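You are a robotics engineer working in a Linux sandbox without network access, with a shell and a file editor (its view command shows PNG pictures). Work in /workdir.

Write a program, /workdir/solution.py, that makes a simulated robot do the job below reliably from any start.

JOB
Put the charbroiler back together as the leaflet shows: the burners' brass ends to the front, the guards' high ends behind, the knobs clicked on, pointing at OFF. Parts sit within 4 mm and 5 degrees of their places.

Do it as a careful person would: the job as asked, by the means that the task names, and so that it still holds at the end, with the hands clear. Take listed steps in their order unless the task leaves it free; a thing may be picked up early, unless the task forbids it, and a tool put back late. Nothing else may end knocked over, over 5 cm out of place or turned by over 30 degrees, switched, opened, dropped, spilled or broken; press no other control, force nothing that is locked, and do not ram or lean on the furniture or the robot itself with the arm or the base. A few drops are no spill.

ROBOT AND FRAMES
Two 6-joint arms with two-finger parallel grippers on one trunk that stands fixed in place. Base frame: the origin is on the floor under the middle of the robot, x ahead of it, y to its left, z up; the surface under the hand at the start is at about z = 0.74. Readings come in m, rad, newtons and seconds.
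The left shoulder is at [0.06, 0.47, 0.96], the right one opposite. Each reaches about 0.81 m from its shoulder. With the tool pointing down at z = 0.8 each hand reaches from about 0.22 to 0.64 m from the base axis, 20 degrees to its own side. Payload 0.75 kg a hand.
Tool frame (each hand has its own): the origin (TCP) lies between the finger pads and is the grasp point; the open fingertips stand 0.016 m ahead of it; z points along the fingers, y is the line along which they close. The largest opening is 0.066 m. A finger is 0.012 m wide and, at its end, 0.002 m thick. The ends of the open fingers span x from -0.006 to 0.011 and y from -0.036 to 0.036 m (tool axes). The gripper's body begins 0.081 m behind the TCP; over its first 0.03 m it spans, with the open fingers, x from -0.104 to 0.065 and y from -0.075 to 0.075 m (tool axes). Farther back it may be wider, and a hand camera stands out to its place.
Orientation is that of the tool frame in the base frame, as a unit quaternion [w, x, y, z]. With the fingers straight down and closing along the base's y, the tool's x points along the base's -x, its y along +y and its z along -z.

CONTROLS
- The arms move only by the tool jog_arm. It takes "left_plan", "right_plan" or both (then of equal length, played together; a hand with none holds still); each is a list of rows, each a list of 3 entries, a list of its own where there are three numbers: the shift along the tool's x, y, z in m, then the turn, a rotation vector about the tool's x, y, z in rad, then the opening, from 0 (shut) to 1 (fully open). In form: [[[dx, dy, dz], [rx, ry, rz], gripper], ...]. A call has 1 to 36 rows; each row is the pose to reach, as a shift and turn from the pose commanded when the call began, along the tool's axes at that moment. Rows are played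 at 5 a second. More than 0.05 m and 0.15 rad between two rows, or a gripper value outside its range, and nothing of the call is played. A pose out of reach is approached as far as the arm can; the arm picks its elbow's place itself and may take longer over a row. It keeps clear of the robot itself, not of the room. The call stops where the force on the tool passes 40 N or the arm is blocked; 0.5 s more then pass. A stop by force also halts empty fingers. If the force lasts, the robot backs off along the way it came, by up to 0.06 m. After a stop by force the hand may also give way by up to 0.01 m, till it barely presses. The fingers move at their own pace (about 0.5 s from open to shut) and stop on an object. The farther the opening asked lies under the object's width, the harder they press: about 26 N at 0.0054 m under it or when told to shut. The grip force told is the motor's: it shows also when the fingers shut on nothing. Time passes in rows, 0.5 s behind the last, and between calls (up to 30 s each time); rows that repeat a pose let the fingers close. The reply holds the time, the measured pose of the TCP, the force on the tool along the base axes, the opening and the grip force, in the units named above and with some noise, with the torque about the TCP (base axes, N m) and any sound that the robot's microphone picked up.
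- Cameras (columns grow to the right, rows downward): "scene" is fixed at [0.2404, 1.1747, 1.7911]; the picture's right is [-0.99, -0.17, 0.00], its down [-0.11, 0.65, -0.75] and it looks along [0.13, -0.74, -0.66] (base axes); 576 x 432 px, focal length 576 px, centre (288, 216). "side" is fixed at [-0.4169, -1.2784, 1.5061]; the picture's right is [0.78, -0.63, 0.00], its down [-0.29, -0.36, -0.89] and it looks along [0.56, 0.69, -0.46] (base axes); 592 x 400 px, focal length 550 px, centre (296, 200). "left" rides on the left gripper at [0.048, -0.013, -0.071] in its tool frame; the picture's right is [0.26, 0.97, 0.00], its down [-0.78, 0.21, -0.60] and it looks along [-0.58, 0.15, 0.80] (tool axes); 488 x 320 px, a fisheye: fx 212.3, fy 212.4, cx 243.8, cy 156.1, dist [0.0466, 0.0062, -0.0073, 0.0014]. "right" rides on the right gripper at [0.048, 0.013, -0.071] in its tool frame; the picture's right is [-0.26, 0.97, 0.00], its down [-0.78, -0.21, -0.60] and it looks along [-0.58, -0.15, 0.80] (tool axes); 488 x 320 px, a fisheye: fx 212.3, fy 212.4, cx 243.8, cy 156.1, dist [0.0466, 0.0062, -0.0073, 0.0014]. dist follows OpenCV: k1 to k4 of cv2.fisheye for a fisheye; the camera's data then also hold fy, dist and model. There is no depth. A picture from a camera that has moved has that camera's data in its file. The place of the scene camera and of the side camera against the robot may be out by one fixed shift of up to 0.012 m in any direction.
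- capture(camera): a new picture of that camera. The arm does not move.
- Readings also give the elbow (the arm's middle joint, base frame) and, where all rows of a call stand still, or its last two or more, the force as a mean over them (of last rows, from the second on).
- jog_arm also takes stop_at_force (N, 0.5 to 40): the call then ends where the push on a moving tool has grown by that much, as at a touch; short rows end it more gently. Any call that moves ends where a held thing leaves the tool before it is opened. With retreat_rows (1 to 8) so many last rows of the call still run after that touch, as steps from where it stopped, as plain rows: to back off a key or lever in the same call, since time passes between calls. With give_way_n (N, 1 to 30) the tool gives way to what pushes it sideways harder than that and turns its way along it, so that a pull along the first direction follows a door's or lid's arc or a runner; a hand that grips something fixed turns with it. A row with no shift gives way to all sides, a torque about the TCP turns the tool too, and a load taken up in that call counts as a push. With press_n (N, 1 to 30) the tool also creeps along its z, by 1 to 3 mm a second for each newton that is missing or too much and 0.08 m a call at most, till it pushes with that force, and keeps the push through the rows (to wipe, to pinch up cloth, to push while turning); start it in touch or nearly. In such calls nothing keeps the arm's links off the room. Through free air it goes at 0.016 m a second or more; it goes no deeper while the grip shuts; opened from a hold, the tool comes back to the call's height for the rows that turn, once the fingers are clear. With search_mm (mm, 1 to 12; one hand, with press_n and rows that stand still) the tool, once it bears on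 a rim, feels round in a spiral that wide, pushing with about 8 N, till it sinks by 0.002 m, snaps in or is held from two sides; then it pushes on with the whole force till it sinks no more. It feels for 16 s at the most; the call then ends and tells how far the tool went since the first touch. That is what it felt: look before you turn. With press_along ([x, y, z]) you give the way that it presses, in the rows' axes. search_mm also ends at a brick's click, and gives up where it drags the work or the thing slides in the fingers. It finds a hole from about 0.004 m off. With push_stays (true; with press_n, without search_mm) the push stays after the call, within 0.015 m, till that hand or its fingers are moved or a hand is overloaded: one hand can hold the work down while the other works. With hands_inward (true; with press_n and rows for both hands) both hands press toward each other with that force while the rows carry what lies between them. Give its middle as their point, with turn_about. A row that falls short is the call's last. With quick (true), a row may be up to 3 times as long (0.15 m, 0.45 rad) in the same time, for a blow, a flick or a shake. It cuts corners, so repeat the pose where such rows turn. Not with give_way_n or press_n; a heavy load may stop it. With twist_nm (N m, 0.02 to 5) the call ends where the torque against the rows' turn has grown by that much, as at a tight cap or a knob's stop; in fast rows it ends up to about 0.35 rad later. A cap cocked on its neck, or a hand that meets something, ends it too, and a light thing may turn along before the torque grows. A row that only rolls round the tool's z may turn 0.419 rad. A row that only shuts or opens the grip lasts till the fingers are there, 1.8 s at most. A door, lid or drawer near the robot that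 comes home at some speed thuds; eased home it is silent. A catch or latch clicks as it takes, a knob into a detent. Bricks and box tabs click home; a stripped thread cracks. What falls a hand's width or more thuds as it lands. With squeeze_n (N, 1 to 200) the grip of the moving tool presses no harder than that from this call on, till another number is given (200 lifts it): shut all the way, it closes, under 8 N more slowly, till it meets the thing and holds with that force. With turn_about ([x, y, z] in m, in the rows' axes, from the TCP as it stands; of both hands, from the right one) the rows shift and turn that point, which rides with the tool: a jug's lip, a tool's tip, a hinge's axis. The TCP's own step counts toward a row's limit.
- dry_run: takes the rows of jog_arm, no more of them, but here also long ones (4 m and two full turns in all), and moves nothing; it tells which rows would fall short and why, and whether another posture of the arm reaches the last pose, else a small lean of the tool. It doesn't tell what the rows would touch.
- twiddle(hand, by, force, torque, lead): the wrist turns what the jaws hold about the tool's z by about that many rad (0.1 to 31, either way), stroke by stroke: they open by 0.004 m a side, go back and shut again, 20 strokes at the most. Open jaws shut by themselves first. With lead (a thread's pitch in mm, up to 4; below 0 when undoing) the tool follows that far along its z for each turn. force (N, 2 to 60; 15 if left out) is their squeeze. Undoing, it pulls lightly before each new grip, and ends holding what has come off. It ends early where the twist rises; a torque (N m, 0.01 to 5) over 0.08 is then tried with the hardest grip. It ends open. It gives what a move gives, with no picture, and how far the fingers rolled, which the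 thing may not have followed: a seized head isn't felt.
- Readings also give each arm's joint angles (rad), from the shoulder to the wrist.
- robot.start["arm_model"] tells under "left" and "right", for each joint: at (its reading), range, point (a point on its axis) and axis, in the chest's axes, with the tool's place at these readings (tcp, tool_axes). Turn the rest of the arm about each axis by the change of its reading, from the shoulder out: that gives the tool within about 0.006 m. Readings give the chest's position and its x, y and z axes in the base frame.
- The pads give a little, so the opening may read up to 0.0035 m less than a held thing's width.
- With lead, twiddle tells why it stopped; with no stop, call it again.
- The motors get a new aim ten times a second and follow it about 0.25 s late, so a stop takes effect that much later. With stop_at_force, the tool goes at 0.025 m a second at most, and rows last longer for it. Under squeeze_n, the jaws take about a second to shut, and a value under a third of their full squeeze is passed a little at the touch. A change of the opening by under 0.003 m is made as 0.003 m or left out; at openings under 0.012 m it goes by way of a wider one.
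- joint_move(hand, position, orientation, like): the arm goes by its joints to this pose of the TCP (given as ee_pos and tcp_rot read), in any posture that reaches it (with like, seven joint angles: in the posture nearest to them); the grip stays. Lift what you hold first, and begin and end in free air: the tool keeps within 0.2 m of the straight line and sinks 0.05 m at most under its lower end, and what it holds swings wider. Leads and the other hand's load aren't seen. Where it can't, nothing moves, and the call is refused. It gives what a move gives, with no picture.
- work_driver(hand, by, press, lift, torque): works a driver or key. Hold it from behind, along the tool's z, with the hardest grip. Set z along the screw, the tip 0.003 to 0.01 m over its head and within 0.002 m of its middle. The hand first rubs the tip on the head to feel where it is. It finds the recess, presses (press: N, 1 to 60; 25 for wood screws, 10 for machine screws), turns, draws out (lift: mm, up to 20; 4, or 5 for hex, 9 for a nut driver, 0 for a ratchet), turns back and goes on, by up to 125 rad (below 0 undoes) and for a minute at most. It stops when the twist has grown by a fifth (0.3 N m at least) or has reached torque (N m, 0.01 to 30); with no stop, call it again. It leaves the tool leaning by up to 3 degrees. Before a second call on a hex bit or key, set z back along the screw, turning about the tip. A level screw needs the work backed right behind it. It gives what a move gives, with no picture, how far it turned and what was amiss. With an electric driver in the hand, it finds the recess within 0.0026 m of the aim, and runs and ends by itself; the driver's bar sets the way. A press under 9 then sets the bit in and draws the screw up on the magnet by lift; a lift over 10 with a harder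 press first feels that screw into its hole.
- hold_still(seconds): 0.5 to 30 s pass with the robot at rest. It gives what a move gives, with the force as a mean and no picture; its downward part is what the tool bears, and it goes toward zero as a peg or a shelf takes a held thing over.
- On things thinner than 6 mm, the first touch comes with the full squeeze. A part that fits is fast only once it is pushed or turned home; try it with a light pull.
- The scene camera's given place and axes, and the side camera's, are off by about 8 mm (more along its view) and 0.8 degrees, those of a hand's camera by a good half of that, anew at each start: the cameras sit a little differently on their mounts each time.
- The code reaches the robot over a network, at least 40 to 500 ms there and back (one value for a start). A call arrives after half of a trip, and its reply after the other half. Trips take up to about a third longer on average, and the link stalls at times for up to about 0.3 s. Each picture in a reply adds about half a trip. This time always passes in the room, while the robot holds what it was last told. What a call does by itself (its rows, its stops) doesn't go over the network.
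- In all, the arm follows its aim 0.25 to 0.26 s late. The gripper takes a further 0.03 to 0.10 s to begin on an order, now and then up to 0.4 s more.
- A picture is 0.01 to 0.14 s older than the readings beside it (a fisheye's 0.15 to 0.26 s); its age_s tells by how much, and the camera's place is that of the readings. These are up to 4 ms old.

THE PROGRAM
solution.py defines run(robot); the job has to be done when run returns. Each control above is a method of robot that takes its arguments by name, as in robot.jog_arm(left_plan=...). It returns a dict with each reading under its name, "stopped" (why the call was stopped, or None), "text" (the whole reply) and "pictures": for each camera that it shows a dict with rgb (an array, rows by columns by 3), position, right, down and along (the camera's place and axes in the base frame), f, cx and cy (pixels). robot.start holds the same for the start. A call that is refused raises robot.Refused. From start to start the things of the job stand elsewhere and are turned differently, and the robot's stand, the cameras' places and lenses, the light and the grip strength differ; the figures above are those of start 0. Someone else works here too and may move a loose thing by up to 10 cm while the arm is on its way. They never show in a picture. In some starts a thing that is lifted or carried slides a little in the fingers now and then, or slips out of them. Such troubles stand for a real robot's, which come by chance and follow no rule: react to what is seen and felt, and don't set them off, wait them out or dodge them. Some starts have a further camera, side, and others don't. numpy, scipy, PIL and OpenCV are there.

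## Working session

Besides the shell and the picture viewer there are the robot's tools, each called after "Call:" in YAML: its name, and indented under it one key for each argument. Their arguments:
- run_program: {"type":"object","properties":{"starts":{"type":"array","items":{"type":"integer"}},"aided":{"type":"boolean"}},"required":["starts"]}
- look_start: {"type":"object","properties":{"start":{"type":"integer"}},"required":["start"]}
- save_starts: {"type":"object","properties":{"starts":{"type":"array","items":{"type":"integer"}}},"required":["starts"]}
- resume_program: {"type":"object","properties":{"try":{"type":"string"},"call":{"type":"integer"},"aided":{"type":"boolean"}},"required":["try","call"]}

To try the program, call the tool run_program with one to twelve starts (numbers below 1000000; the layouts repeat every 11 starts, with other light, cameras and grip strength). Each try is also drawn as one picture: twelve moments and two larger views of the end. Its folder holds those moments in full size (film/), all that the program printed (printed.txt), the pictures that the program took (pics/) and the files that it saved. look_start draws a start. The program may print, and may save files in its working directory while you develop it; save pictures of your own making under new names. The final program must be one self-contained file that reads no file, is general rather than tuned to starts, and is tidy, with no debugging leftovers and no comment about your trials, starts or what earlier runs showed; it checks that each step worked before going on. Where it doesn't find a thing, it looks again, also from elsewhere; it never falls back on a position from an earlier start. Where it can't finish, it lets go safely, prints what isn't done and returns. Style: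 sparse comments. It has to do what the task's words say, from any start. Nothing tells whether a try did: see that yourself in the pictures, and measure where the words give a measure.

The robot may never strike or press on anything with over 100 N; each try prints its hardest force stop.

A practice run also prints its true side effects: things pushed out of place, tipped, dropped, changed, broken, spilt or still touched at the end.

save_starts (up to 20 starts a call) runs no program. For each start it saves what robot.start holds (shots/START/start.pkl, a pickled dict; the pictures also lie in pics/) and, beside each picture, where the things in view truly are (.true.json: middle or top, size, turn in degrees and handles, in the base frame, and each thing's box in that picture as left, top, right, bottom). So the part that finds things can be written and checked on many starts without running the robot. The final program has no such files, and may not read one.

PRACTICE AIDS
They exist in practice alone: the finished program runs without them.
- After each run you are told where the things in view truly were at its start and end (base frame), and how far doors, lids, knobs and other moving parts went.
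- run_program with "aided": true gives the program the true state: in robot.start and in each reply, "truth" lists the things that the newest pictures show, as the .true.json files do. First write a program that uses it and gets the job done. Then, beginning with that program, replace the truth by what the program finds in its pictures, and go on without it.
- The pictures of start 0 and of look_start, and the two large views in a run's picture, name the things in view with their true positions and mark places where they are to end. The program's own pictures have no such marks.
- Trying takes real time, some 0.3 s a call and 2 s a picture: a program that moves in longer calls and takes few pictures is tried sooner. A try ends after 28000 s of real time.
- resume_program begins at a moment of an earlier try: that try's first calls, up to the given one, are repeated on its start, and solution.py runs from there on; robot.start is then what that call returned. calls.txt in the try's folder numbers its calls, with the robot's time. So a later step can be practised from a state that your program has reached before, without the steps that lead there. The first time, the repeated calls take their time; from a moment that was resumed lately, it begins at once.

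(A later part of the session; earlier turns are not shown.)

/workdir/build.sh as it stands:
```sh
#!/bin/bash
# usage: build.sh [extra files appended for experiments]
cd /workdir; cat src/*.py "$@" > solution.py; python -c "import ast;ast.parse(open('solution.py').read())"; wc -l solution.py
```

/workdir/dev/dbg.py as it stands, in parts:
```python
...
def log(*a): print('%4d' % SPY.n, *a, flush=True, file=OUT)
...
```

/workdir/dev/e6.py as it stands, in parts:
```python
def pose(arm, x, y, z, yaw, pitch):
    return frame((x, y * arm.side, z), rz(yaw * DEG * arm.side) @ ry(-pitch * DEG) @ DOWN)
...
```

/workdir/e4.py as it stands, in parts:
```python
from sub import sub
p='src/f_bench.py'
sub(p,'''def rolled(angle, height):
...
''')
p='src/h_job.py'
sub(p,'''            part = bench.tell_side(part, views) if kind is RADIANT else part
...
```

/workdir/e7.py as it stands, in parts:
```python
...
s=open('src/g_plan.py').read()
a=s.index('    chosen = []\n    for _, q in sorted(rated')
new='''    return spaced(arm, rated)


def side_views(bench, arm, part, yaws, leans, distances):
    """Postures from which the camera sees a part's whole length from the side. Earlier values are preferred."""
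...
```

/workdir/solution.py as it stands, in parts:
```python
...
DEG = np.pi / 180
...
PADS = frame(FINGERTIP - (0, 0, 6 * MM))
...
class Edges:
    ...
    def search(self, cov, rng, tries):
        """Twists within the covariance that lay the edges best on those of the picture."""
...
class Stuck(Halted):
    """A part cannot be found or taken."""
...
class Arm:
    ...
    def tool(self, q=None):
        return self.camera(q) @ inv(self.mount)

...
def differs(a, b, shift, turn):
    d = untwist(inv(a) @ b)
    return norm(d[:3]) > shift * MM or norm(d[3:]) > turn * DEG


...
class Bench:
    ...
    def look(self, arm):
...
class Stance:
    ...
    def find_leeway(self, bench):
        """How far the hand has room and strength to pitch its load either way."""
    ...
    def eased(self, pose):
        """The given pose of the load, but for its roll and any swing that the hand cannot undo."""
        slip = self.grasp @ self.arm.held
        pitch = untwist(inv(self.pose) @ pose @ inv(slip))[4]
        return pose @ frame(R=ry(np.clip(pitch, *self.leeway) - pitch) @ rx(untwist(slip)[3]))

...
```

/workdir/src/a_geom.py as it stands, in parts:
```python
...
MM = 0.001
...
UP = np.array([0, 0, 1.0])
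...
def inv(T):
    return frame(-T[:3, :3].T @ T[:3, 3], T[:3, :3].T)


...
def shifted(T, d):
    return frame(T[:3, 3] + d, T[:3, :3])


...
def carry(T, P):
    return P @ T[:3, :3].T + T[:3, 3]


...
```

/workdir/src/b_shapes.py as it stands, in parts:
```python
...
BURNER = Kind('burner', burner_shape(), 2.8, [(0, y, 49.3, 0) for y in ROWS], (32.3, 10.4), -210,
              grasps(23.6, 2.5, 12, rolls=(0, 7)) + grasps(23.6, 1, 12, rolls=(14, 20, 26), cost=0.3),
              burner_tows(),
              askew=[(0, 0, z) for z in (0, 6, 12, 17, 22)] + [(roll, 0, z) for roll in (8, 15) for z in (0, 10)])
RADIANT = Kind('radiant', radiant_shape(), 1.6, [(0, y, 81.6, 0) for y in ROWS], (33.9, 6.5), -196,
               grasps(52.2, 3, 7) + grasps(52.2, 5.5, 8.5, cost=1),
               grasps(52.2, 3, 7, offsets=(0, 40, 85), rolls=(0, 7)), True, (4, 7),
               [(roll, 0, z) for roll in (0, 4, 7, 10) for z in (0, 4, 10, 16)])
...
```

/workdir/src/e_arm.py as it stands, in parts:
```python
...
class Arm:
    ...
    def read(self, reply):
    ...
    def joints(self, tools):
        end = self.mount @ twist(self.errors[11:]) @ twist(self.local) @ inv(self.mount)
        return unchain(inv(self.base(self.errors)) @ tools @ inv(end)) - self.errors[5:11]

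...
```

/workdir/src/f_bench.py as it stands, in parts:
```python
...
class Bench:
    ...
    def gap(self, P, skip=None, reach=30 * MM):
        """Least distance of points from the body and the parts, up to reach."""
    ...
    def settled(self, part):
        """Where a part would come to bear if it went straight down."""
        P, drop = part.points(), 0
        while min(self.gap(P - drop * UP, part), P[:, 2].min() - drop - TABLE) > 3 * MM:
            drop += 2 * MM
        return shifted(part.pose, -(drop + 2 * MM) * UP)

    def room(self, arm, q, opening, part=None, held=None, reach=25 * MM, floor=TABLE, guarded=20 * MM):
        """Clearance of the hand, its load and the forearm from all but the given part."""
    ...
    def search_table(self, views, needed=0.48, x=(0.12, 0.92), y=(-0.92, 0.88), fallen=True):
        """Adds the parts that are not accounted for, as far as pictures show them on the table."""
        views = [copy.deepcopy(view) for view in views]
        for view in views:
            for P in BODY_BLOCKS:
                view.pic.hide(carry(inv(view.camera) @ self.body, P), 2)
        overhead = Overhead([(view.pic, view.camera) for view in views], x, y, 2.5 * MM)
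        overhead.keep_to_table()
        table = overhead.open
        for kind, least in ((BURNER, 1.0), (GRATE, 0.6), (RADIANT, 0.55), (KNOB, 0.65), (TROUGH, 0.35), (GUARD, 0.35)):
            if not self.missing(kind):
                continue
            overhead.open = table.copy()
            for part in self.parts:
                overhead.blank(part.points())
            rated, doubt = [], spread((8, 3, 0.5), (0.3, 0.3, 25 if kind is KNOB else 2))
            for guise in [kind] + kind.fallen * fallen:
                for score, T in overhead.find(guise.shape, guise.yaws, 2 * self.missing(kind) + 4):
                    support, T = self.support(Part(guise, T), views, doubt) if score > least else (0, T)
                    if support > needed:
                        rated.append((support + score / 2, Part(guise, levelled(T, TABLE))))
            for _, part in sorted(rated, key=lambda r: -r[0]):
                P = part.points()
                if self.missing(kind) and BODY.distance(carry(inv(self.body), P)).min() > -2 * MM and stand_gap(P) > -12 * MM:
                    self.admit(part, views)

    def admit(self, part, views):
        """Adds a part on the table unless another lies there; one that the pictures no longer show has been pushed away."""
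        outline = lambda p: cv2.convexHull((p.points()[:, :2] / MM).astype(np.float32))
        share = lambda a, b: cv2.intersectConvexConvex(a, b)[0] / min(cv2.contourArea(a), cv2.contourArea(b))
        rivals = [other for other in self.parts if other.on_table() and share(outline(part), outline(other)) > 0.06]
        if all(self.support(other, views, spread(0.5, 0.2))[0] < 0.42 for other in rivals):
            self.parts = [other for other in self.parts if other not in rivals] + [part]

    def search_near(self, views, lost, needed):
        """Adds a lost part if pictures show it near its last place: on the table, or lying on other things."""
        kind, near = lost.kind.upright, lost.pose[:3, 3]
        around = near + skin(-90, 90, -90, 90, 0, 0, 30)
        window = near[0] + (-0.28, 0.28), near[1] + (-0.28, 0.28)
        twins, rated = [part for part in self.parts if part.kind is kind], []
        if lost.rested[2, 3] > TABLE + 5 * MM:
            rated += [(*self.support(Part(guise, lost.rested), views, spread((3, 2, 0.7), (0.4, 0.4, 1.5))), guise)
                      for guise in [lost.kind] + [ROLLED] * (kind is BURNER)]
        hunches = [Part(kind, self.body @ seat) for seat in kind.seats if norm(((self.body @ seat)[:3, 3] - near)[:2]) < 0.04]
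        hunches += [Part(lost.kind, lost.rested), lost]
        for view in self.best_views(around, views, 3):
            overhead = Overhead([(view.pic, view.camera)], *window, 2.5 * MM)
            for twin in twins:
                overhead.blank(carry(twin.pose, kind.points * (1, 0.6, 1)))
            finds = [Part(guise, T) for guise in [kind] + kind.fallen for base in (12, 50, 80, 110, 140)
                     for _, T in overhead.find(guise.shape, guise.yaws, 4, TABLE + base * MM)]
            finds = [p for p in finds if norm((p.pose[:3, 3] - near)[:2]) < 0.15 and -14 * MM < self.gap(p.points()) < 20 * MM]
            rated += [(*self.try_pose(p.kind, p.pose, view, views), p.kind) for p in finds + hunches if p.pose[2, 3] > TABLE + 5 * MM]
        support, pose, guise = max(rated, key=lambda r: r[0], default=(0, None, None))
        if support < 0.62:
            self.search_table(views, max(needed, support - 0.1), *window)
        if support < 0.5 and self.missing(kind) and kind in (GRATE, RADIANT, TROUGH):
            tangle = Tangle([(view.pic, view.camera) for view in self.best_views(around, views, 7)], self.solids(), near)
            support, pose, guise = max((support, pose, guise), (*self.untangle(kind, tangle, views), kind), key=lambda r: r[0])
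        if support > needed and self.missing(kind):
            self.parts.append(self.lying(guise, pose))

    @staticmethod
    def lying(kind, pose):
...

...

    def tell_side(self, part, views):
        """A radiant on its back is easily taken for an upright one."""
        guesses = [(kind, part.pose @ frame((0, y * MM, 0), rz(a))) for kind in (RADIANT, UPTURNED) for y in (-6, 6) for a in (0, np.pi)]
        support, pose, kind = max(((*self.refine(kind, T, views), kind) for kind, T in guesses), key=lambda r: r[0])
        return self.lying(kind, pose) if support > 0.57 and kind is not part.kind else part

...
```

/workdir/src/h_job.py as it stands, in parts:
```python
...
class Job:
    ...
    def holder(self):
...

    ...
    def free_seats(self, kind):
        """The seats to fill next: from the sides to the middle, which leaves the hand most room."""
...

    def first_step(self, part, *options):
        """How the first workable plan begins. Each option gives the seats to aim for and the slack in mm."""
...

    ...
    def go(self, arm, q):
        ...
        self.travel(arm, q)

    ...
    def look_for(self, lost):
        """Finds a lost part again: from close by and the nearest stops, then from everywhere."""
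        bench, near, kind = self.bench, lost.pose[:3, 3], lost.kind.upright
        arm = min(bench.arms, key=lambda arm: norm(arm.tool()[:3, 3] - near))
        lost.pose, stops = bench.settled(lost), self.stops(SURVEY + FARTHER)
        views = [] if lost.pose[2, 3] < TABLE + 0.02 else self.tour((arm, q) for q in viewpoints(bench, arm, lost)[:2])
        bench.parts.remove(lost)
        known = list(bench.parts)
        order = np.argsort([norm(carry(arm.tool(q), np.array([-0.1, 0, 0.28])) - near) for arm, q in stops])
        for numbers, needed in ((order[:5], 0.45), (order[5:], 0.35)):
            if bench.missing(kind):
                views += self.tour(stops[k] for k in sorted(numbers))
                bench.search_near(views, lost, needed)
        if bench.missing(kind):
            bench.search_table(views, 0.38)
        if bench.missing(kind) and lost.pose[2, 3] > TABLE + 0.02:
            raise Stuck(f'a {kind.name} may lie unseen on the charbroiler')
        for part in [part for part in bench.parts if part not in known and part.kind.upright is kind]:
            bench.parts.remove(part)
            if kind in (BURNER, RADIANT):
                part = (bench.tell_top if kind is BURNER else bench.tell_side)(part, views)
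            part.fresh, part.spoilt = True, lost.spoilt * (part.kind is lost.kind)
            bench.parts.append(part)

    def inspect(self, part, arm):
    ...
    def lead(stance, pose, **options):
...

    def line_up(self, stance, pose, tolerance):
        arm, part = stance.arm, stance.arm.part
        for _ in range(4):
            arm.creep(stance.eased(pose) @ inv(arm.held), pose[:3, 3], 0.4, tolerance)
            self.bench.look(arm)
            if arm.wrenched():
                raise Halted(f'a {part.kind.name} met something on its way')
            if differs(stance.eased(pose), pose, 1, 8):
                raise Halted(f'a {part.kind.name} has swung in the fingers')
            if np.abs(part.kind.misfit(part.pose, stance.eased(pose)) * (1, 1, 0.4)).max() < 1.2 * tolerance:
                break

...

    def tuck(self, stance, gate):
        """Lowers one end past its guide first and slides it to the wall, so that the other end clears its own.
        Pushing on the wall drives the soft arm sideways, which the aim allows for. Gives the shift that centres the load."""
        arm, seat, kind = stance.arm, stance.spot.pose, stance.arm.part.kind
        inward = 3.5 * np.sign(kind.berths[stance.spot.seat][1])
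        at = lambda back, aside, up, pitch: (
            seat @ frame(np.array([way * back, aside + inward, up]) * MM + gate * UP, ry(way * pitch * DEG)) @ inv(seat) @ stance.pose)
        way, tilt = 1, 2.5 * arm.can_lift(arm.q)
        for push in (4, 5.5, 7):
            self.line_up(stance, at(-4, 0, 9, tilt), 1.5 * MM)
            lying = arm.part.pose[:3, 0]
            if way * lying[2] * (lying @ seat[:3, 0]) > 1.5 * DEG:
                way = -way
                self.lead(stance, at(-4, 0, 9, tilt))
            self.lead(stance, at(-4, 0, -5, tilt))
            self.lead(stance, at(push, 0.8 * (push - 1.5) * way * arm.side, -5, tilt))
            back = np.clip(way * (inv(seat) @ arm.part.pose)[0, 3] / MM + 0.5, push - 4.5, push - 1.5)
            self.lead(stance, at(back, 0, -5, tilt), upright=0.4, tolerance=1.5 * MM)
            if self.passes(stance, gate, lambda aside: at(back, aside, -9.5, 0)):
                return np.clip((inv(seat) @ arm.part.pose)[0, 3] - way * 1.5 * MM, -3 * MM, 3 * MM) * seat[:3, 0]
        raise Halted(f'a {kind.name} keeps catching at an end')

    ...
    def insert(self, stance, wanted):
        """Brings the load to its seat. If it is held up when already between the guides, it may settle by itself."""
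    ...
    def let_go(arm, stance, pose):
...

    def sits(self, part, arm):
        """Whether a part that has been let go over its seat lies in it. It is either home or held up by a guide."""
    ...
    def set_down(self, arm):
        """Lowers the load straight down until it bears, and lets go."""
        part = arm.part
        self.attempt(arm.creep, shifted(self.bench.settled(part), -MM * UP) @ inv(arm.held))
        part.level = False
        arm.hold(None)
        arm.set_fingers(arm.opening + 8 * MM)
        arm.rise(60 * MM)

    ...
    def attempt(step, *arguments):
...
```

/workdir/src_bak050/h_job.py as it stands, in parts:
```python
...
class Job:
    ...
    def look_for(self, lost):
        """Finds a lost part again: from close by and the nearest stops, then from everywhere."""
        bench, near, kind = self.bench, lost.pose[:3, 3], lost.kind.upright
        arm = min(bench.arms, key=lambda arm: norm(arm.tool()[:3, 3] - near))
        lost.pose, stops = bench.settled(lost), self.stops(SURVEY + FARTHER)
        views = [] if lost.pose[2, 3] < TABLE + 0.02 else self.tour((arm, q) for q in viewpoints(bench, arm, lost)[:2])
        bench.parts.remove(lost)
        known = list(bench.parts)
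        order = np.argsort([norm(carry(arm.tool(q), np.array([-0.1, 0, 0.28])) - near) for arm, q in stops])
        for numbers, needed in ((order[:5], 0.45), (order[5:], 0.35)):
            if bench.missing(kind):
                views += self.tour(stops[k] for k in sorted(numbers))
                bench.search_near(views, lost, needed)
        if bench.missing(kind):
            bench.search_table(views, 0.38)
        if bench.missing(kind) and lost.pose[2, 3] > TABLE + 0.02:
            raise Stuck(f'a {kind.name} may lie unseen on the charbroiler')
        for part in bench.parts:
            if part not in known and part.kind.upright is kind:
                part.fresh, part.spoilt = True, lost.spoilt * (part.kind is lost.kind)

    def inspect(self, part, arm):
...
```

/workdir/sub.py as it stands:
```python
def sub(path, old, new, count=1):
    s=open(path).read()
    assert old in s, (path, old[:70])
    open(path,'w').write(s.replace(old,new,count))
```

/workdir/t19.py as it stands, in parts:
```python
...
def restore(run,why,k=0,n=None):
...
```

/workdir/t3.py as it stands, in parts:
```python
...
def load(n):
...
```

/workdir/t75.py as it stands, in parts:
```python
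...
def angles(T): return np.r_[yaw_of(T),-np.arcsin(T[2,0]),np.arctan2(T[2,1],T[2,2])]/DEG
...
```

```bash
cd /workdir && python3 - <<'E'
from sub import sub
sub('src/f_bench.py','''                    self.admit(part, views)
''','''                    self.admit(self.identify(part, views) if fallen else part, views)
''')
sub('src/f_bench.py','''            self.parts.append(self.lying(guise, pose))
''','''            self.parts.append(self.identify(self.lying(guise, pose), views))
''')
sub('src/f_bench.py','''    def tell_side(self, part, views):''','''    def identify(self, part, views):
        """Settles which side of a burner or a radiant is up."""
        tell = {BURNER: self.tell_top, RADIANT: self.tell_side}.get(part.kind.upright)
        return tell(part, views) if tell else part

    def tell_side(self, part, views):''')
sub('src/h_job.py','''        for part in [part for part in bench.parts if part not in known and part.kind.upright is kind]:
            bench.parts.remove(part)
            if kind in (BURNER, RADIANT):
                part = (bench.tell_top if kind is BURNER else bench.tell_side)(part, views)
            part.fresh, part.spoilt = True, lost.spoilt * (part.kind is lost.kind)
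            bench.parts.append(part)
''','''        for part in bench.parts:
            if part not in known and part.kind.upright is kind:
                part.fresh, part.spoilt = True, lost.spoilt * (part.kind is lost.kind)
''')
sub('src/h_job.py','''        """Lowers the load straight down until it bears, and lets go."""
        part = arm.part
        self.attempt(arm.creep, shifted(self.bench.settled(part), -MM * UP) @ inv(arm.held))
''','''        """Lowers the load straight down until it bears or the hand has no more room, and lets go."""
        bench, part = self.bench, arm.part
        tools = [shifted(bench.settled(part), -MM * UP) @ inv(arm.held)]
        while len(tools) < 25 and bench.room(arm, arm.joints(tools[-1]), arm.opening, part, arm.held, MM) > -0.5 * MM:
            tools.append(shifted(tools[-1], -2 * MM * UP))
        self.attempt(arm.creep, tools[-1])
''')
E
cat > t90.py <<'E'
exec(open('t75.py').read().split("if __name__=='__main__':\n    run")[0])
B,S=restore('053_start112','advance',0,166); arm=[a for a in B.arms if a.part][0]; part=arm.part
print(part.pose[:3,3]/MM,angles(part.pose)); T=B.settled(part); print(T[:3,3]/MM)
for k in range(16):
    P=shifted(T,-(1+2*k)*MM*UP); tool=P@inv(arm.held); q=arm.joints(tool)
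    print(k,round(P[2,3]/MM,1),'%.1f %.1f %.1f'%(B.room(arm,q,arm.opening,part,arm.held,5*MM)/MM,B.room(arm,q,arm.opening,part,None,5*MM)/MM,B.gap(carry(P,part.kind.points),part)/MM))
E
OMP_NUM_THREADS=1 timeout 60 python3 t90.py
```

```text
[569.   72.5 875.1] [-0.3  8.5 -8.9]
[569.   72.5 821.1]
0 820.1 2.0 5.0 2.0
1 818.1 1.8 5.0 1.8
2 816.1 1.4 5.0 1.4
3 814.1 1.0 5.0 1.0
4 812.1 -0.4 3.4 -0.4
5 810.1 -2.4 1.4 -2.4
6 808.1 -0.6 -0.6 -3.1
7 806.1 -2.6 -2.6 -3.1
8 804.1 -3.2 -3.2 -2.9
9 802.1 -5.2 -5.2 -3.6
10 800.1 -6.6 -6.6 -5.6
11 798.1 -6.6 -6.6 -5.7
12 796.1 -6.6 -6.6 -5.7
13 794.1 -7.2 -7.2 -5.7
14 792.1 -7.2 -7.2 -5.7
15 790.1 -7.8 -7.8 -5.7
```

```bash
cd /workdir && for f in runs/0[3-5]*/log.txt; do n=$(grep -c "has swung\|not where it was set down\|met something\|keeps catching" $f); if [ $n -gt 0 ]; then d=$(dirname $f); echo "$(basename $d) | $(grep "has swung\|not where it was set down\|met something\|keeps catching" $f | sed 's/ *TROUBLE a//' | tr -s ' ' | tr '\n' ';' | cut -c1-170) | $(grep -h seated $d/printed.txt | cut -c1-14)"; fi; done; sed -n 255,326p src/e_arm.py
```

```text
030_start35 |  622 grate has swung in the fingers; | seated 335213 
030_start43 |  836 trough keeps catching at a side; | seated 335200 
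030_start46 |  121 TROUBLE the right arm met something; | seated 335213 
030_start47 |  89 TROUBLE the left arm met something; 97 burner is not where it was set down; | seated 000000 
031_start54 | 1019 TROUBLE the right arm met something; | seated 335213 
035_start56 |  876 trough has swung in the fingers; | seated 335213 
041_start75 |  144 burner is not where it was set down; | seated 100000 
045_start84 |  54 guard is not where it was set down; 97 guard is not where it was set down; 139 guard is not where it was set down; 183 guard is not where it was set down; 226 guard i | seated 335200 
048_start91 |  154 burner has swung in the fingers; | seated 335213 
049_start102 |  753 grate keeps catching at an end; | seated 335213 
053_start112 |  166 burner has swung in the fingers; 171 burner is not where it was set down; | seated 100000 

    def set_fingers(self, opening, squeeze=FIRM):
        options = {} if squeeze == self.squeeze else {'squeeze_n': squeeze}
        self.grip, self.squeeze = float(np.clip(opening / FULL_OPENING, 0, 1)), squeeze
        self.send([self.command] * 3, **options)

    @staticmethod
    def stride(a, b):
        """Length of a move, with turns counted as the way of a point 0.31 m out."""
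        twists = np.array([jacobian(q) @ (b - a) for q in (a, (a + b) / 2, b)])
        return max(norm(twists[:, :3], axis=1).max(), 0.31 * norm(twists[:, 3:], axis=1).max(), 0.2 * np.abs(b - a).max())

    def move(self, path, pace=FAST, touching=False):
        """Takes the joints through the given angles. A joint that is to rest gets a command in the middle of its play."""
        play, rows, travel = self.play, [], 0.0
        last, q = unchain(self.command), self.q
        for goal in path:
            start, step, side = q, goal - q, np.sign(goal - q)
            eased = last + 0.8 * (play.offset(q, play.side) - play.offset(q, 0 * side))
            pace_here = pace if min(q[2], goal[2]) > ELBOW_SET + 0.6 else min(pace, FAST / 2)
            parts = int(np.ceil(self.stride(q, goal) / pace_here - 0.1)) or 1
            for share in np.arange(0 if pace < FAST and (side != play.side)[:3].any() else 1, parts + 1) / parts:
                q = start + step * share
                command = np.where(side == 0, eased, q - play.offset(q, side))
                command[2] = max(command[2], ELBOW_SET + 0.2)
                count = int(self.stride(last, command) / (40 * MM if pace == FAST else 8 * MM)) + 1
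                rows += [chain(last + (command - last) * k / count)[0] for k in range(1, count + 1)]
                last = command
            play.side, travel = side, travel + norm(step)
        play.unsettle(np.array([0.6, 1.5, 1.5, 0.8, 1.2, 0.7]) * (0.7 + 2.5 * min(travel, 1.5)))
        self.local = self.local * np.exp(-travel ** 2)
        rows.append(rows[-1])
        for first in range(0, len(rows), 36):
            self.send(rows[first:first + 36])
        if self.part and not self.adrift and side[1] < 0 and self.q[1] - q[1] > 0.012 and self.q[1] - last[1] > 0.082:
            self.stall = min(self.stall, effort(self.q, play.weight) - 0.002)
        elif pace < FAST:
            done = (self.q - start) * side
            play.learn(self.q, last, done > np.maximum(0.7 * np.abs(step), 2e-3) if touching else (side != 0) & (done > -2e-3))

    def heave(self):
        """Tries the shoulder alone where it may be too weak to rise; a rise of the whole arm would then end in a dip."""
        if self.part and self.can_lift(self.q) and effort(self.q, self.play.weight) > self.stall - 0.008:
            self.move([self.q - (0, 0.035, 0, 0, 0, 0)], SLOW)
            if not self.can_lift(self.q):
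                raise Halted(f'the {self.hand} arm cannot lift a {self.part.kind.name} here')

    def rise(self, height, tool=None):
        """Takes the hand up from a pose, as steeply as it can reach."""
        tool = self.tool() if tool is None else tool
        ways = (unit((1 - share) * way_out(tool) - share * tool[:3, 2]) for share in (0, 0.25, 0.5, 0.75, 1))
        goals = (shifted(tool, height * way) for way in ways)
        self.creep(next((goal for goal in goals if allowed(self.joints(goal), 0.05)), tool), touching=True)

    def trimmed(self, goal, point, upright):
        """Joint angles toward a tool pose; a joint stays put where moving it would do more harm than good."""
        wanted = self.joints(goal)
        if not allowed(wanted, 0.08):
            raise Halted(f'the {self.hand} arm cannot reach')
        step = wanted - self.q
        A = np.array([1, 1, upright, 0.04, 0.04, 0.1])[:, None] * adjoint(inv(frame(point)) @ goal) @ jacobian(wanted)
        best, least, strong = self.q, np.inf, self.can_lift(self.q)
        for moving in self.SUBSETS:
            B = A[:, moving]
            change = np.zeros(6)
            change[moving] = step[moving] + np.linalg.solve(B.T @ B + 4e-4 * np.eye(moving.sum()), B.T @ A @ (step * ~moving))
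            jerk = self.play.JERK * np.where(change * self.play.side > 0, 0.8, 1.0) * moving
            cost = norm(A @ (change - step)) ** 2 + norm(A * jerk) ** 2 + 4e-4 * norm(change - step) ** 2
            if cost < least and (strong or change[1] >= 0):
                best, least = self.q + change, cost
        return best
```

```bash
cd /workdir && sed -n 196,254p src/e_arm.py; cat rs.sh; cat dev/resume.py | head -40
```

```text
            self.errors = self.errors + self.cov @ g
        self.local = 0.8 * self.SCATTER @ weight @ untwist(inv(self.modelled(self.q, self.errors)) @ camera)

    def hold(self, part, held=None, width=None):
        self.part, self.held, self.taken, self.width, self.load_support = part, held, held, width, 0.6
        self.pivot = part and PADS @ frame(R=ry(np.arctan2(-held[0, 2], -held[2, 2])))
        self.play.weight = part.kind.weight if part else 0.0
        self.play.unsettle([0, 3, 3, 1, 2, 0])

    def slip(self):
        """How the load has moved since it was taken: about the pads, with z down."""
        return untwist(inv(self.pivot) @ self.held @ inv(self.taken) @ self.pivot)

    def slipped(self, slip):
        return self.pivot @ twist(slip) @ inv(self.pivot) @ self.taken

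    def wrenched(self):
        """Whether something turns the load so hard that it pries the fingers apart."""
        return self.opening > self.width + 2.5 * MM

    # moving

    def can_lift(self, q):
        """Far out, the shoulder can hold and lower a heavy part but not raise it."""
        return effort(q, self.play.weight) < self.stall

    def rest_command(self):
        self.play.side = np.zeros(6)
        return chain(np.clip(self.q - self.play.offset(self.q, self.play.side), LOWEST, HIGHEST))[0]

    def anchor(self):
        """In free air, makes the commanded pose known again."""
        if self.adrift:
            goal = self.rest_command()
            turn = np.roll(Rotation.from_matrix(goal[:3, :3]).as_quat(), 1)
            try:
                reply = self.robot.joint_move(hand=self.hand, position=(goal[:3, 3] + self.shoulder).tolist(),
                                              orientation=turn.tolist(), like=self.angles.tolist())
            except self.robot.Refused:
                return
            self.read(reply)
            self.command, self.adrift = goal, bool(reply['stopped'])
            self.play.unsettle([3, 8, 8, 3, 3, 3])

    def send(self, poses, **options):
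        steps = [untwist(inv(self.command) @ T).tolist() for T in poses]
        reply = self.robot.jog_arm(**{self.hand + '_plan': [[s[:3], s[3:], self.grip] for s in steps]}, **options)
        self.command = poses[-1]
        self.read(reply)
        pressing = 'press_n' in options
        short = not pressing and any(words in reply['text'] for words in ('out of reach', "robot's body", 'short by'))
        if reply['stopped'] or short or pressing:
            self.command, self.adrift = self.rest_command(), True
            self.play.unsettle([5, 15, 10, 5, 5, 5])
        if self.part and ('left the tool' in str(reply['stopped']) or self.opening < max(self.width - 6 * MM, MM)):
            raise Lost(self.part, 'slipped out of the fingers')
        if short or reply['stopped'] and not pressing:
            raise Halted(f'the {self.hand} arm ' + ('was stopped' if reply['stopped'] else 'fell short'))
        return reply
#!/bin/bash
# usage: rs.sh kinds_more run:call ...  -> debug build that resumes
k=$1; shift
{ cat dev/dbg.py; echo "KINDS_MORE = $k"; echo -n "RESUME = ["; for a in "$@"; do echo -n "('${a%%:*}', ${a##*:}), "; done; echo "]"; cat dev/resume.py; [ -f dev/extra.py ] && cat dev/extra.py; } > dev/_r.py
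./build.sh dev/_r.py


def main(robot):
    global JOB, W
    def when(run, n): return float([l.split()[1] for l in open('/workdir/runs/%s/calls.txt' % run) if l.split()[0] == str(n)][0])
    run, n = min(RESUME, key=lambda r: abs(when(*r) - robot.start['time_s']))
    D = pickle.load(open('/workdir/runs/%s/snaps.pkl' % run, 'rb')); ALL = pickle.load(open('/workdir/runs/%s/dump.pkl' % run, 'rb'))
    S = [s for s in D['snaps'] if s['n'] == n and s['why'] in ('advance', 'trouble')][0]; W = D['W']
    robot.start = dict(robot.start, pictures={h: next(d['raw'] for d in ALL if d['hand'] == h) for h in HANDS})
    job = JOB = Job(robot); B = job.bench; B.body, B.far, B.wide = S['body'], S['far'], S['wide']
    for name, T, seat, level, home in S['parts']:
        p = Part(GUISES[name], T); p.seat, p.level, p.home = seat, level, home; B.parts.append(p)
    for a, d, l, more in zip(B.arms, S['arms'], S['loads'], S.get('more', [None] * 2)):
        a.__dict__.update(d); a.part = None if l is None else B.parts[l]
        if more: a.play.__dict__.update(more[0]); a.sights = more[1]
        else: a.sights = [(x['q'], x['camera'], np.linalg.inv(2 * a.SCATTER)) for x in ALL if x['hand'] == a.hand and x['n'] <= n]
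        a.play.weight = a.part.kind.weight if a.part else 0
    for p, rested in zip(B.parts, S.get('rested', [])): p.rested = rested
    del ALL
    B.proven = [np.array([(B.far[s], s * (B.wide - .02), .75) for s in SIDES])]
    log('RESUME', run, n)
    if S.get('lost') is not None: job.attempt(job.recover, Lost(B.parts[S['lost']], 'lost'))
    for kind in [k for k in KINDS if job.free_seats(k)][:KINDS_MORE]:
        if not job.install(kind): break
```

```bash
cd /workdir && python3 - <<'E'
from sub import sub
sub('src/h_job.py','''        for push in (4, 5.5, 7):
            self.line_up(stance, at(-4, 0, 9, tilt), 1.5 * MM)
''','''        for push in (4, 5.5, 7):
            self.press_level(stance, at(0, 0, 0, 0))
            self.line_up(stance, at(-4, 0, 9, tilt), 1.5 * MM)
''')
sub('src/h_job.py','''    def tuck(self, stance, gate):''','''    def press_level(self, stance, pose):
        """Sets the low end of a swung load on the step beyond its guide, and presses till the load is level again."""
        arm, slope = stance.arm, stance.eased(pose)[2, 0]
        if abs(slope) > 6.5 * DEG:
            beyond, clear = -np.sign(slope) * 7.5 * MM, abs(slope) * arm.part.kind.shape.high[0] + 7 * MM
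            level = -slope * (inv(arm.held) @ PADS)[0, 3] - 1.5 * MM
            for along, up in ((0, clear), (beyond, clear), (beyond, level), (beyond, level + 10 * MM)):
                self.lead(stance, shifted(pose, along * pose[:3, 0] + up * UP), tolerance=2 * MM)
            self.bench.look(arm)

    def tuck(self, stance, gate):''')
sub('src/h_job.py','''            if differs(stance.eased(pose), pose, 1, 8):''','''            if differs(stance.eased(pose), pose, 1, 11 if part.kind is BURNER else 8):''')
E
cat > dev/extra.py <<'E'

_adv = Job.advance
def adv(self, kind):
    arm = self.holder(); part = arm.part; k = self.bench.arms.index(arm)
    S0 = [s for s in pickle.load(open('/workdir/runs/053_start112/snaps.pkl', 'rb'))['snaps'] if s['n'] == 144][0]
    held, q, pose = arm.held, arm.q, part.pose
    arm.held, arm.q = S0['arms'][k]['held'], S0['arms'][k]['q']; part.pose = arm.tool() @ arm.held
    stance = self.first_step(part, (self.free_seats(part.kind), 0))
    arm.q = q
    stance.find_leeway(self.bench)
    arm.held, part.pose = held, pose
    global STANCE
    wanted = stance.spot.pose
    log('leeway', stance.leeway)
    try:
        self.insert(stance, wanted); self.let_go(arm, stance, wanted); part.level = False
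        log('sits', self.sits(part, arm))
    except Halted as e: log('failed', e)
    raise Stuck('end')
Job.advance = adv
E
./rs.sh 1 053_start112:166; rm dev/extra.py; grep -n "def put\|x%.1f\|STANCE\|stance" dev/dbg.py | head; tail -30 solution.py | head -8; grep -n "^def run" solution.py
```

```text
2783 solution.py
67:        if TARGET is not None: m = arm.part.kind.misfit(arm.part.pose, TARGET) / MM; txt += ' | x%.1f y%.1f,%.1f z%.1f,%.1f' % (m[:, 0].mean(), *m[:, 1], *m[:, 2])
82:def _(old, job, part, stance):
84:    TARGET = stance.pose
85:    try: return old(job, part, stance)
122:    log('TROUBLE', trouble); snap('trouble', lost=job.bench.parts.index(trouble.part) if isinstance(trouble, Lost) else None); old(job, trouble)
138:    log('across n%d s%.2f' % (f.count, f.support), 'd', tw(inv(PADS) @ arm.held @ inv(held) @ PADS), '| x%.1f y%.1f,%.1f z%.1f,%.1f' % (m[:, 0].mean(), *m[:, 1], *m[:, 2]), versus(arm.part))
        if more: a.play.__dict__.update(more[0]); a.sights = more[1]
        else: a.sights = [(x['q'], x['camera'], np.linalg.inv(2 * a.SCATTER)) for x in ALL if x['hand'] == a.hand and x['n'] <= n]
        a.play.weight = a.part.kind.weight if a.part else 0
    for p, rested in zip(B.parts, S.get('rested', [])): p.rested = rested
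    del ALL
    B.proven = [np.array([(B.far[s], s * (B.wide - .02), .75) for s in SIDES])]
    log('RESUME', run, n)
    if S.get('lost') is not None: job.attempt(job.recover, Lost(B.parts[S['lost']], 'lost'))
2574:def run(robot):
2728:def run(robot):
```

Call:
resume_program:
  try: "053_start112"
  call: 166
  aided: true

```text
start 112: the program ran to its end; ended at 469 s after 26 calls; force stops 0; side effects: none; picture: runs/054_start112/film.png
truly, at the start (base frame, m): tube burner middle [0.272, 0.256, 0.752], turned 3.0 degrees; flame radiant middle [0.53, 0.305, 0.753], turned 0.0 degrees; tube burner middle [0.367, 0.326, 0.752], turned 20.0 degrees; flame radiant middle [0.615, 0.333, 0.753], turned 5.0 degrees; tube burner middle [0.46, 0.319, 0.752], turned 3.0 degrees; flame radiant middle [0.692, 0.31, 0.753], turned 0.0 degrees; cast iron grate middle [0.331, -0.361, 0.752], turned 2.0 degrees; cast iron grate middle [0.431, -0.348, 0.752], turned -5.0 degrees; cast iron grate middle [0.529, -0.345, 0.752], turned 1.0 degrees; cast iron grate middle [0.628, -0.352, 0.752], turned -5.0 degrees; cast iron grate middle [0.762, -0.427, 0.752], turned 26.0 degrees; splash guard middle [0.467, 0.497, 0.781], turned -85.0 degrees; splash guard middle [0.473, 0.629, 0.781], turned 111.0 degrees; grease trough middle [0.663, -0.637, 0.76], turned -1.0 degrees; gas knob middle [0.323, -0.551, 0.755], turned -104.0 degrees; gas knob middle [0.457, -0.526, 0.755], turned -109.0 degrees
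truly, at the end (base frame, m): tube burner middle [0.569, 0.08, 0.802], turned -90.0 degrees; flame radiant middle [0.53, 0.305, 0.753], turned 0.0 degrees; tube burner middle [0.569, -0.119, 0.802], turned -90.0 degrees; flame radiant middle [0.615, 0.333, 0.753], turned 5.0 degrees; tube burner middle [0.46, 0.319, 0.752], turned 3.0 degrees; flame radiant middle [0.692, 0.31, 0.753], turned 0.0 degrees; cast iron grate middle [0.331, -0.361, 0.752], turned 2.0 degrees; cast iron grate middle [0.431, -0.348, 0.752], turned -5.0 degrees; cast iron grate middle [0.529, -0.345, 0.752], turned 1.0 degrees; cast iron grate middle [0.628, -0.352, 0.752], turned -5.0 degrees; cast iron grate middle [0.762, -0.427, 0.752], turned 26.0 degrees; splash guard middle [0.467, 0.497, 0.781], turned -85.0 degrees; splash guard middle [0.473, 0.629, 0.781], turned 111.0 degrees; grease trough middle [0.663, -0.637, 0.76], turned -1.0 degrees; gas knob middle [0.323, -0.551, 0.755], turned -104.0 degrees; gas knob middle [0.457, -0.526, 0.755], turned -109.0 degrees
end
seated 100000 calls 26 sim 468 cpu 10
```

```bash
cd /workdir; cut -c1-215 runs/054_start112/log.txt; ls dev/extra.py 2>&1; ./build.sh; python3 - <<'E'
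import ast,re,collections
src=open('solution.py').read(); t=ast.parse(src)
names=collections.Counter(re.findall(r'[A-Za-z_]\w*',src))
defs=[n.name for n in ast.walk(t) if isinstance(n,(ast.FunctionDef,ast.ClassDef))]+[x.id for n in t.body if isinstance(n,ast.Assign) for g in n.targets for x in ast.walk(g) if isinstance(x,ast.Name)]
print('unused',[d for d in defs if names[d]<2 and not d.startswith('__')])
attrs={n.attr for n in ast.walk(t) if isinstance(n,ast.Attribute) and isinstance(n.ctx,ast.Store)}-{n.attr for n in ast.walk(t) if isinstance(n,ast.Attribute) and isinstance(n.ctx,ast.Load)}
print('stored only',attrs)
print([l for l in src.split('\n') if re.search(r'truth|open\(|pickle|log\(|print\(|imwrite|start \d|trial',l)])
print(max(map(len,src.split('\n'))))
E
sed -n 1,25p solution.py
```

```text
   0 RESUME 053_start112 166
   0 PLAN burner [359. -20. 868.] cost 12.6 2.5s seat 1 l p-24 r7 o-23 w24 t0 z22 op2.5 h24
   0 leeway [np.float64(-0.017453292519943295), np.float64(0.03490658503988659)]
   1   creep err [-0.8 -0.3 -0.1] [ 0.2 -0.   0.1]
   3   creep err [-0.2  1.  -0.1] [0.7 0.2 0.2]
   4   creep err [0.5 0.4 1.4] [-0.2 -0.6 -0. ]
   5   creep err [0.9 0.2 0.7] [ 0.  -0.4  0.1]
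   6 look body n187 s0.57 dtool [-0.1 -0.1 -0.1 -0.  -0.   0. ] | load s0.42/3 d[ 0.7 -0.2 -0.  -0.2 -9.5 -0.7] true-mine [ 0.5 -0.4  0.3] yaw 0.4
   7   creep err [-0.8 -0.4 -3.7] [1.7 0.5 0.2]
   8 look body n185 s0.53 dtool [-0.   0.2  0.1 -0.   0.  -0.1] | load s0.42/3 d[ 0.2  0.  -0.2 -0.3  0.1 -0.1] true-mine [ 1.1 -0.3  0.1] yaw 0.6
   9   creep err [-0.6 -1.2 -0.8] [1.7 0.5 0. ]
  10 look body n167 s0.56 dtool [ 0.1 -0.1  0.1 -0.   0.   0. ] | load s0.42/3 d[-0.1  0.1  0.1  0.6  0.  -0.3] true-mine [ 0.7 -0.2  0.5] yaw -0.1
  11   creep err [ 0.4 -0.6  3.8] [1.5 0.1 0.2]
  12   creep err [-3.1 -2.7 -2.4] [ 0.   0.2 -0.4]
  13   creep err [-0.4 -0.1 -2.2] [ 0.   0.2 -0.2]
  14   creep err [-0.3 -1.   1.2] [-0.3  0.2 -0.2]
  15 look body n217 s0.63 dtool [ 0.1  0.   0.  -0.   0.   0. ] | load s0.38/3 d[-0.2 -0.   0.4  0.4  2.3  0.1] true-mine [ 0.8 -0.9  0.2] yaw 0.2
  17   creep err [ 0.  -0.1 -1.8] [0.4 0.6 0.1]
  18 look body n205 s0.57 dtool [ 0.  -0.   0.1  0.   0.  -0. ] | load s0.39/3 d[-0.1  0.   0.1  0.3 -0.3 -0.1] true-mine [ 0.3 -0.6  0.7] yaw 1.0
  18   creep err [ 0.2 -0.3 -1.8] [0.3 0.6 0. ]
  19 look body n213 s0.57 dtool [ 0.   0.   0.1  0.   0.  -0. ] | load s0.37/3 d[ 0.   0.   0.1 -0.2  0.2 -0. ] true-mine [ 0.2 -0.7  0.9] yaw 0.9
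  19   creep err [ 0.2 -0.1 -2. ] [0.3 0.6 0.1]
  20 look body n216 s0.58 dtool [ 0.  -0.   0.1  0.   0.  -0. ] | load s0.37/3 d[ 0.1 -0.  -0.1 -0.   0.   0. ] true-mine [ 0.4 -0.7  0.9] yaw 0.9
  20   creep err [ 0.1 -0.1 -2.1] [0.3 0.6 0.1]
  21 look body n216 s0.59 dtool [ 0.   0.1  0.  -0.   0.   0. ] | load s0.37/3 d[-0.1  0.   0.1  0.1 -0.2 -0. ] true-mine [ 0.3 -0.8  0.9] yaw 0.9
  23   creep err [ 0.2 -0.9  0.1] [-0.4  0.8 -0. ]
  24   creep err [ 1.7 -0.6  4.4] [-0.4  0.3 -0.1]
  26 look body n605 s0.57 dtool [-0.3  0.1  0.   0.  -0.1  0. ]
  26 measure burner True n213 s0.50 d [ 2.1  1.6 -1.3  3.8 -0.5 -0.9] true-mine [-2.7 -1.7  2.1] yaw 1.0
  26 SITS burner [ 2.1  1.6  0.   0.   0.  -1. ] true-mine [-2.8 -2.5  0.7] yaw 1.0
  26 sits True
  26 END sim 468 s cpu 10 s
ls: cannot access 'dev/extra.py': No such file or directory
2575 solution.py
unused ['wrap']
stored only {'edges', 'hit', 'rim_support', 'share', 'surprise', 'pull'}
['            self.layers = np.dstack([np.log(grey), dark * (1 - warm), warm]).astype(np.float32)', '                print(error)', '            print(error)', "        print('not done: ' + ', '.join(left) if left else 'all parts are in place')"]
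151
"""Reassembles the charbroiler: burners, radiants, grates, guards, trough, knobs."""
import copy
import heapq
import itertools

import cv2
import numpy as np
from scipy.ndimage import distance_transform_edt, gaussian_filter, gaussian_filter1d
from scipy.spatial import ConvexHull
from scipy.spatial.transform import Rotation

MM = 0.001
DEG = np.pi / 180
TABLE = 0.74
STAND = (0.172, 0.62, 0.845)
HANDS = ('left', 'right')
UP = np.array([0, 0, 1.0])
DOWN = np.diag([-1.0, 1.0, -1.0])
norm = np.linalg.norm


# ---------------------------------------------------------------- rigid motions

def rot(v):
    return cv2.Rodrigues(np.asarray(v, float))[0]
```

```bash
cd /workdir && cp -r src src_bak055; grep -n "def wrap" -B2 -A4 src/a_geom.py; grep -n "self\.edges\|self\.hit\|rim_support\|self\.share\|self\.surprise\|self\.pull\|\.share\b" src/*.py; grep -n "wrap(\|\.edges\|\.hit\b\|rim_support\|\.share\b\|\.surprise\|\.pull\b" dev/dbg.py dev/resume.py | cut -c1-120; sed -n '/^class Fit/,$p' src/c_vision.py
```

```text
88-
89-
90:def wrap(a):
91-    return (a + np.pi) % (2 * np.pi) - np.pi
92-
93-
94-def spread(shift, turn):
src/a_geom.py:155:        self.edge, self.share, self.ends = e[keep], share[keep], (a[e][keep], b[e][keep])
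src/c_vision.py:181:        self.count = self.support = self.rim_support = 0
src/c_vision.py:182:        self.surprise, self.merit = 0.0, -np.inf
src/c_vision.py:183:        self.pull = np.zeros(6)
src/c_vision.py:213:                self.rim_support = hit[edges.rim].mean() if edges.rim.any() else 0
src/c_vision.py:214:                self.surprise, self.pull = away @ prior @ away, prior @ away
src/c_vision.py:215:                self.edges, self.hit = edges, hit
dev/dbg.py:32:    return 'true-mine %s yaw %.1f' % (e / MM, wrap(yaw_of(T) - yaw_of(part.pose)) / DEG)
class Fit:
    """Pose of a shape in the camera's frame, from a guess with a covariance in the shape's own axes."""

    def __init__(self, pic, shape, guess, cov, others=(), backlit=False, tries=3000, runs=2):
        self.pose, self.cov, self.info = guess, cov, np.zeros((6, 6))
        self.count = self.support = self.rim_support = 0
        self.surprise, self.merit = 0.0, -np.inf
        self.pull = np.zeros(6)
        edges = Edges(pic, shape, guess, others, backlit)
        if len(edges) < 12:
            return
        starts = edges.search(cov, np.random.default_rng(0), tries)[:runs] if tries else np.zeros((1, 6))
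        prior = np.linalg.inv(cov + 1e-14 * np.eye(6))
        for start in starts:
            T = guess @ twist(start)
            edges = Edges(pic, shape, T, others, backlit)
            if len(edges) < 12:
                continue
            for window in (2.0, 1.4, 1.0, 1.0):
                offset, clear = edges.match(window)
                away = untwist(inv(guess) @ T)
                step = np.zeros(6)
                for _ in range(4):
                    w = edges.weights(offset - edges.J @ step, clear, window)
                    info = edges.J.T @ (edges.J * w[:, None])
                    step = np.linalg.solve(info + prior, edges.J.T @ (w * offset) - prior @ away)
                T = T @ twist(step)
                left = offset - edges.J @ step
                edges.place(T)
            away = untwist(inv(guess) @ T)
            hit = clear * np.exp(-0.5 * (left / 0.8) ** 2)
            share = 1 / np.sqrt(1 + np.bincount(edges.edge)[edges.edge] / 8)
            support = hit @ share / share.sum()
            merit = 80 * support - 0.5 * away @ prior @ away
            if merit > self.merit:
                self.pose, self.info, self.cov = T, info, np.linalg.inv(info + prior)
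                self.count, self.support, self.merit = len(edges), support, merit
                self.rim_support = hit[edges.rim].mean() if edges.rim.any() else 0
                self.surprise, self.pull = away @ prior @ away, prior @ away
                self.edges, self.hit = edges, hit
```

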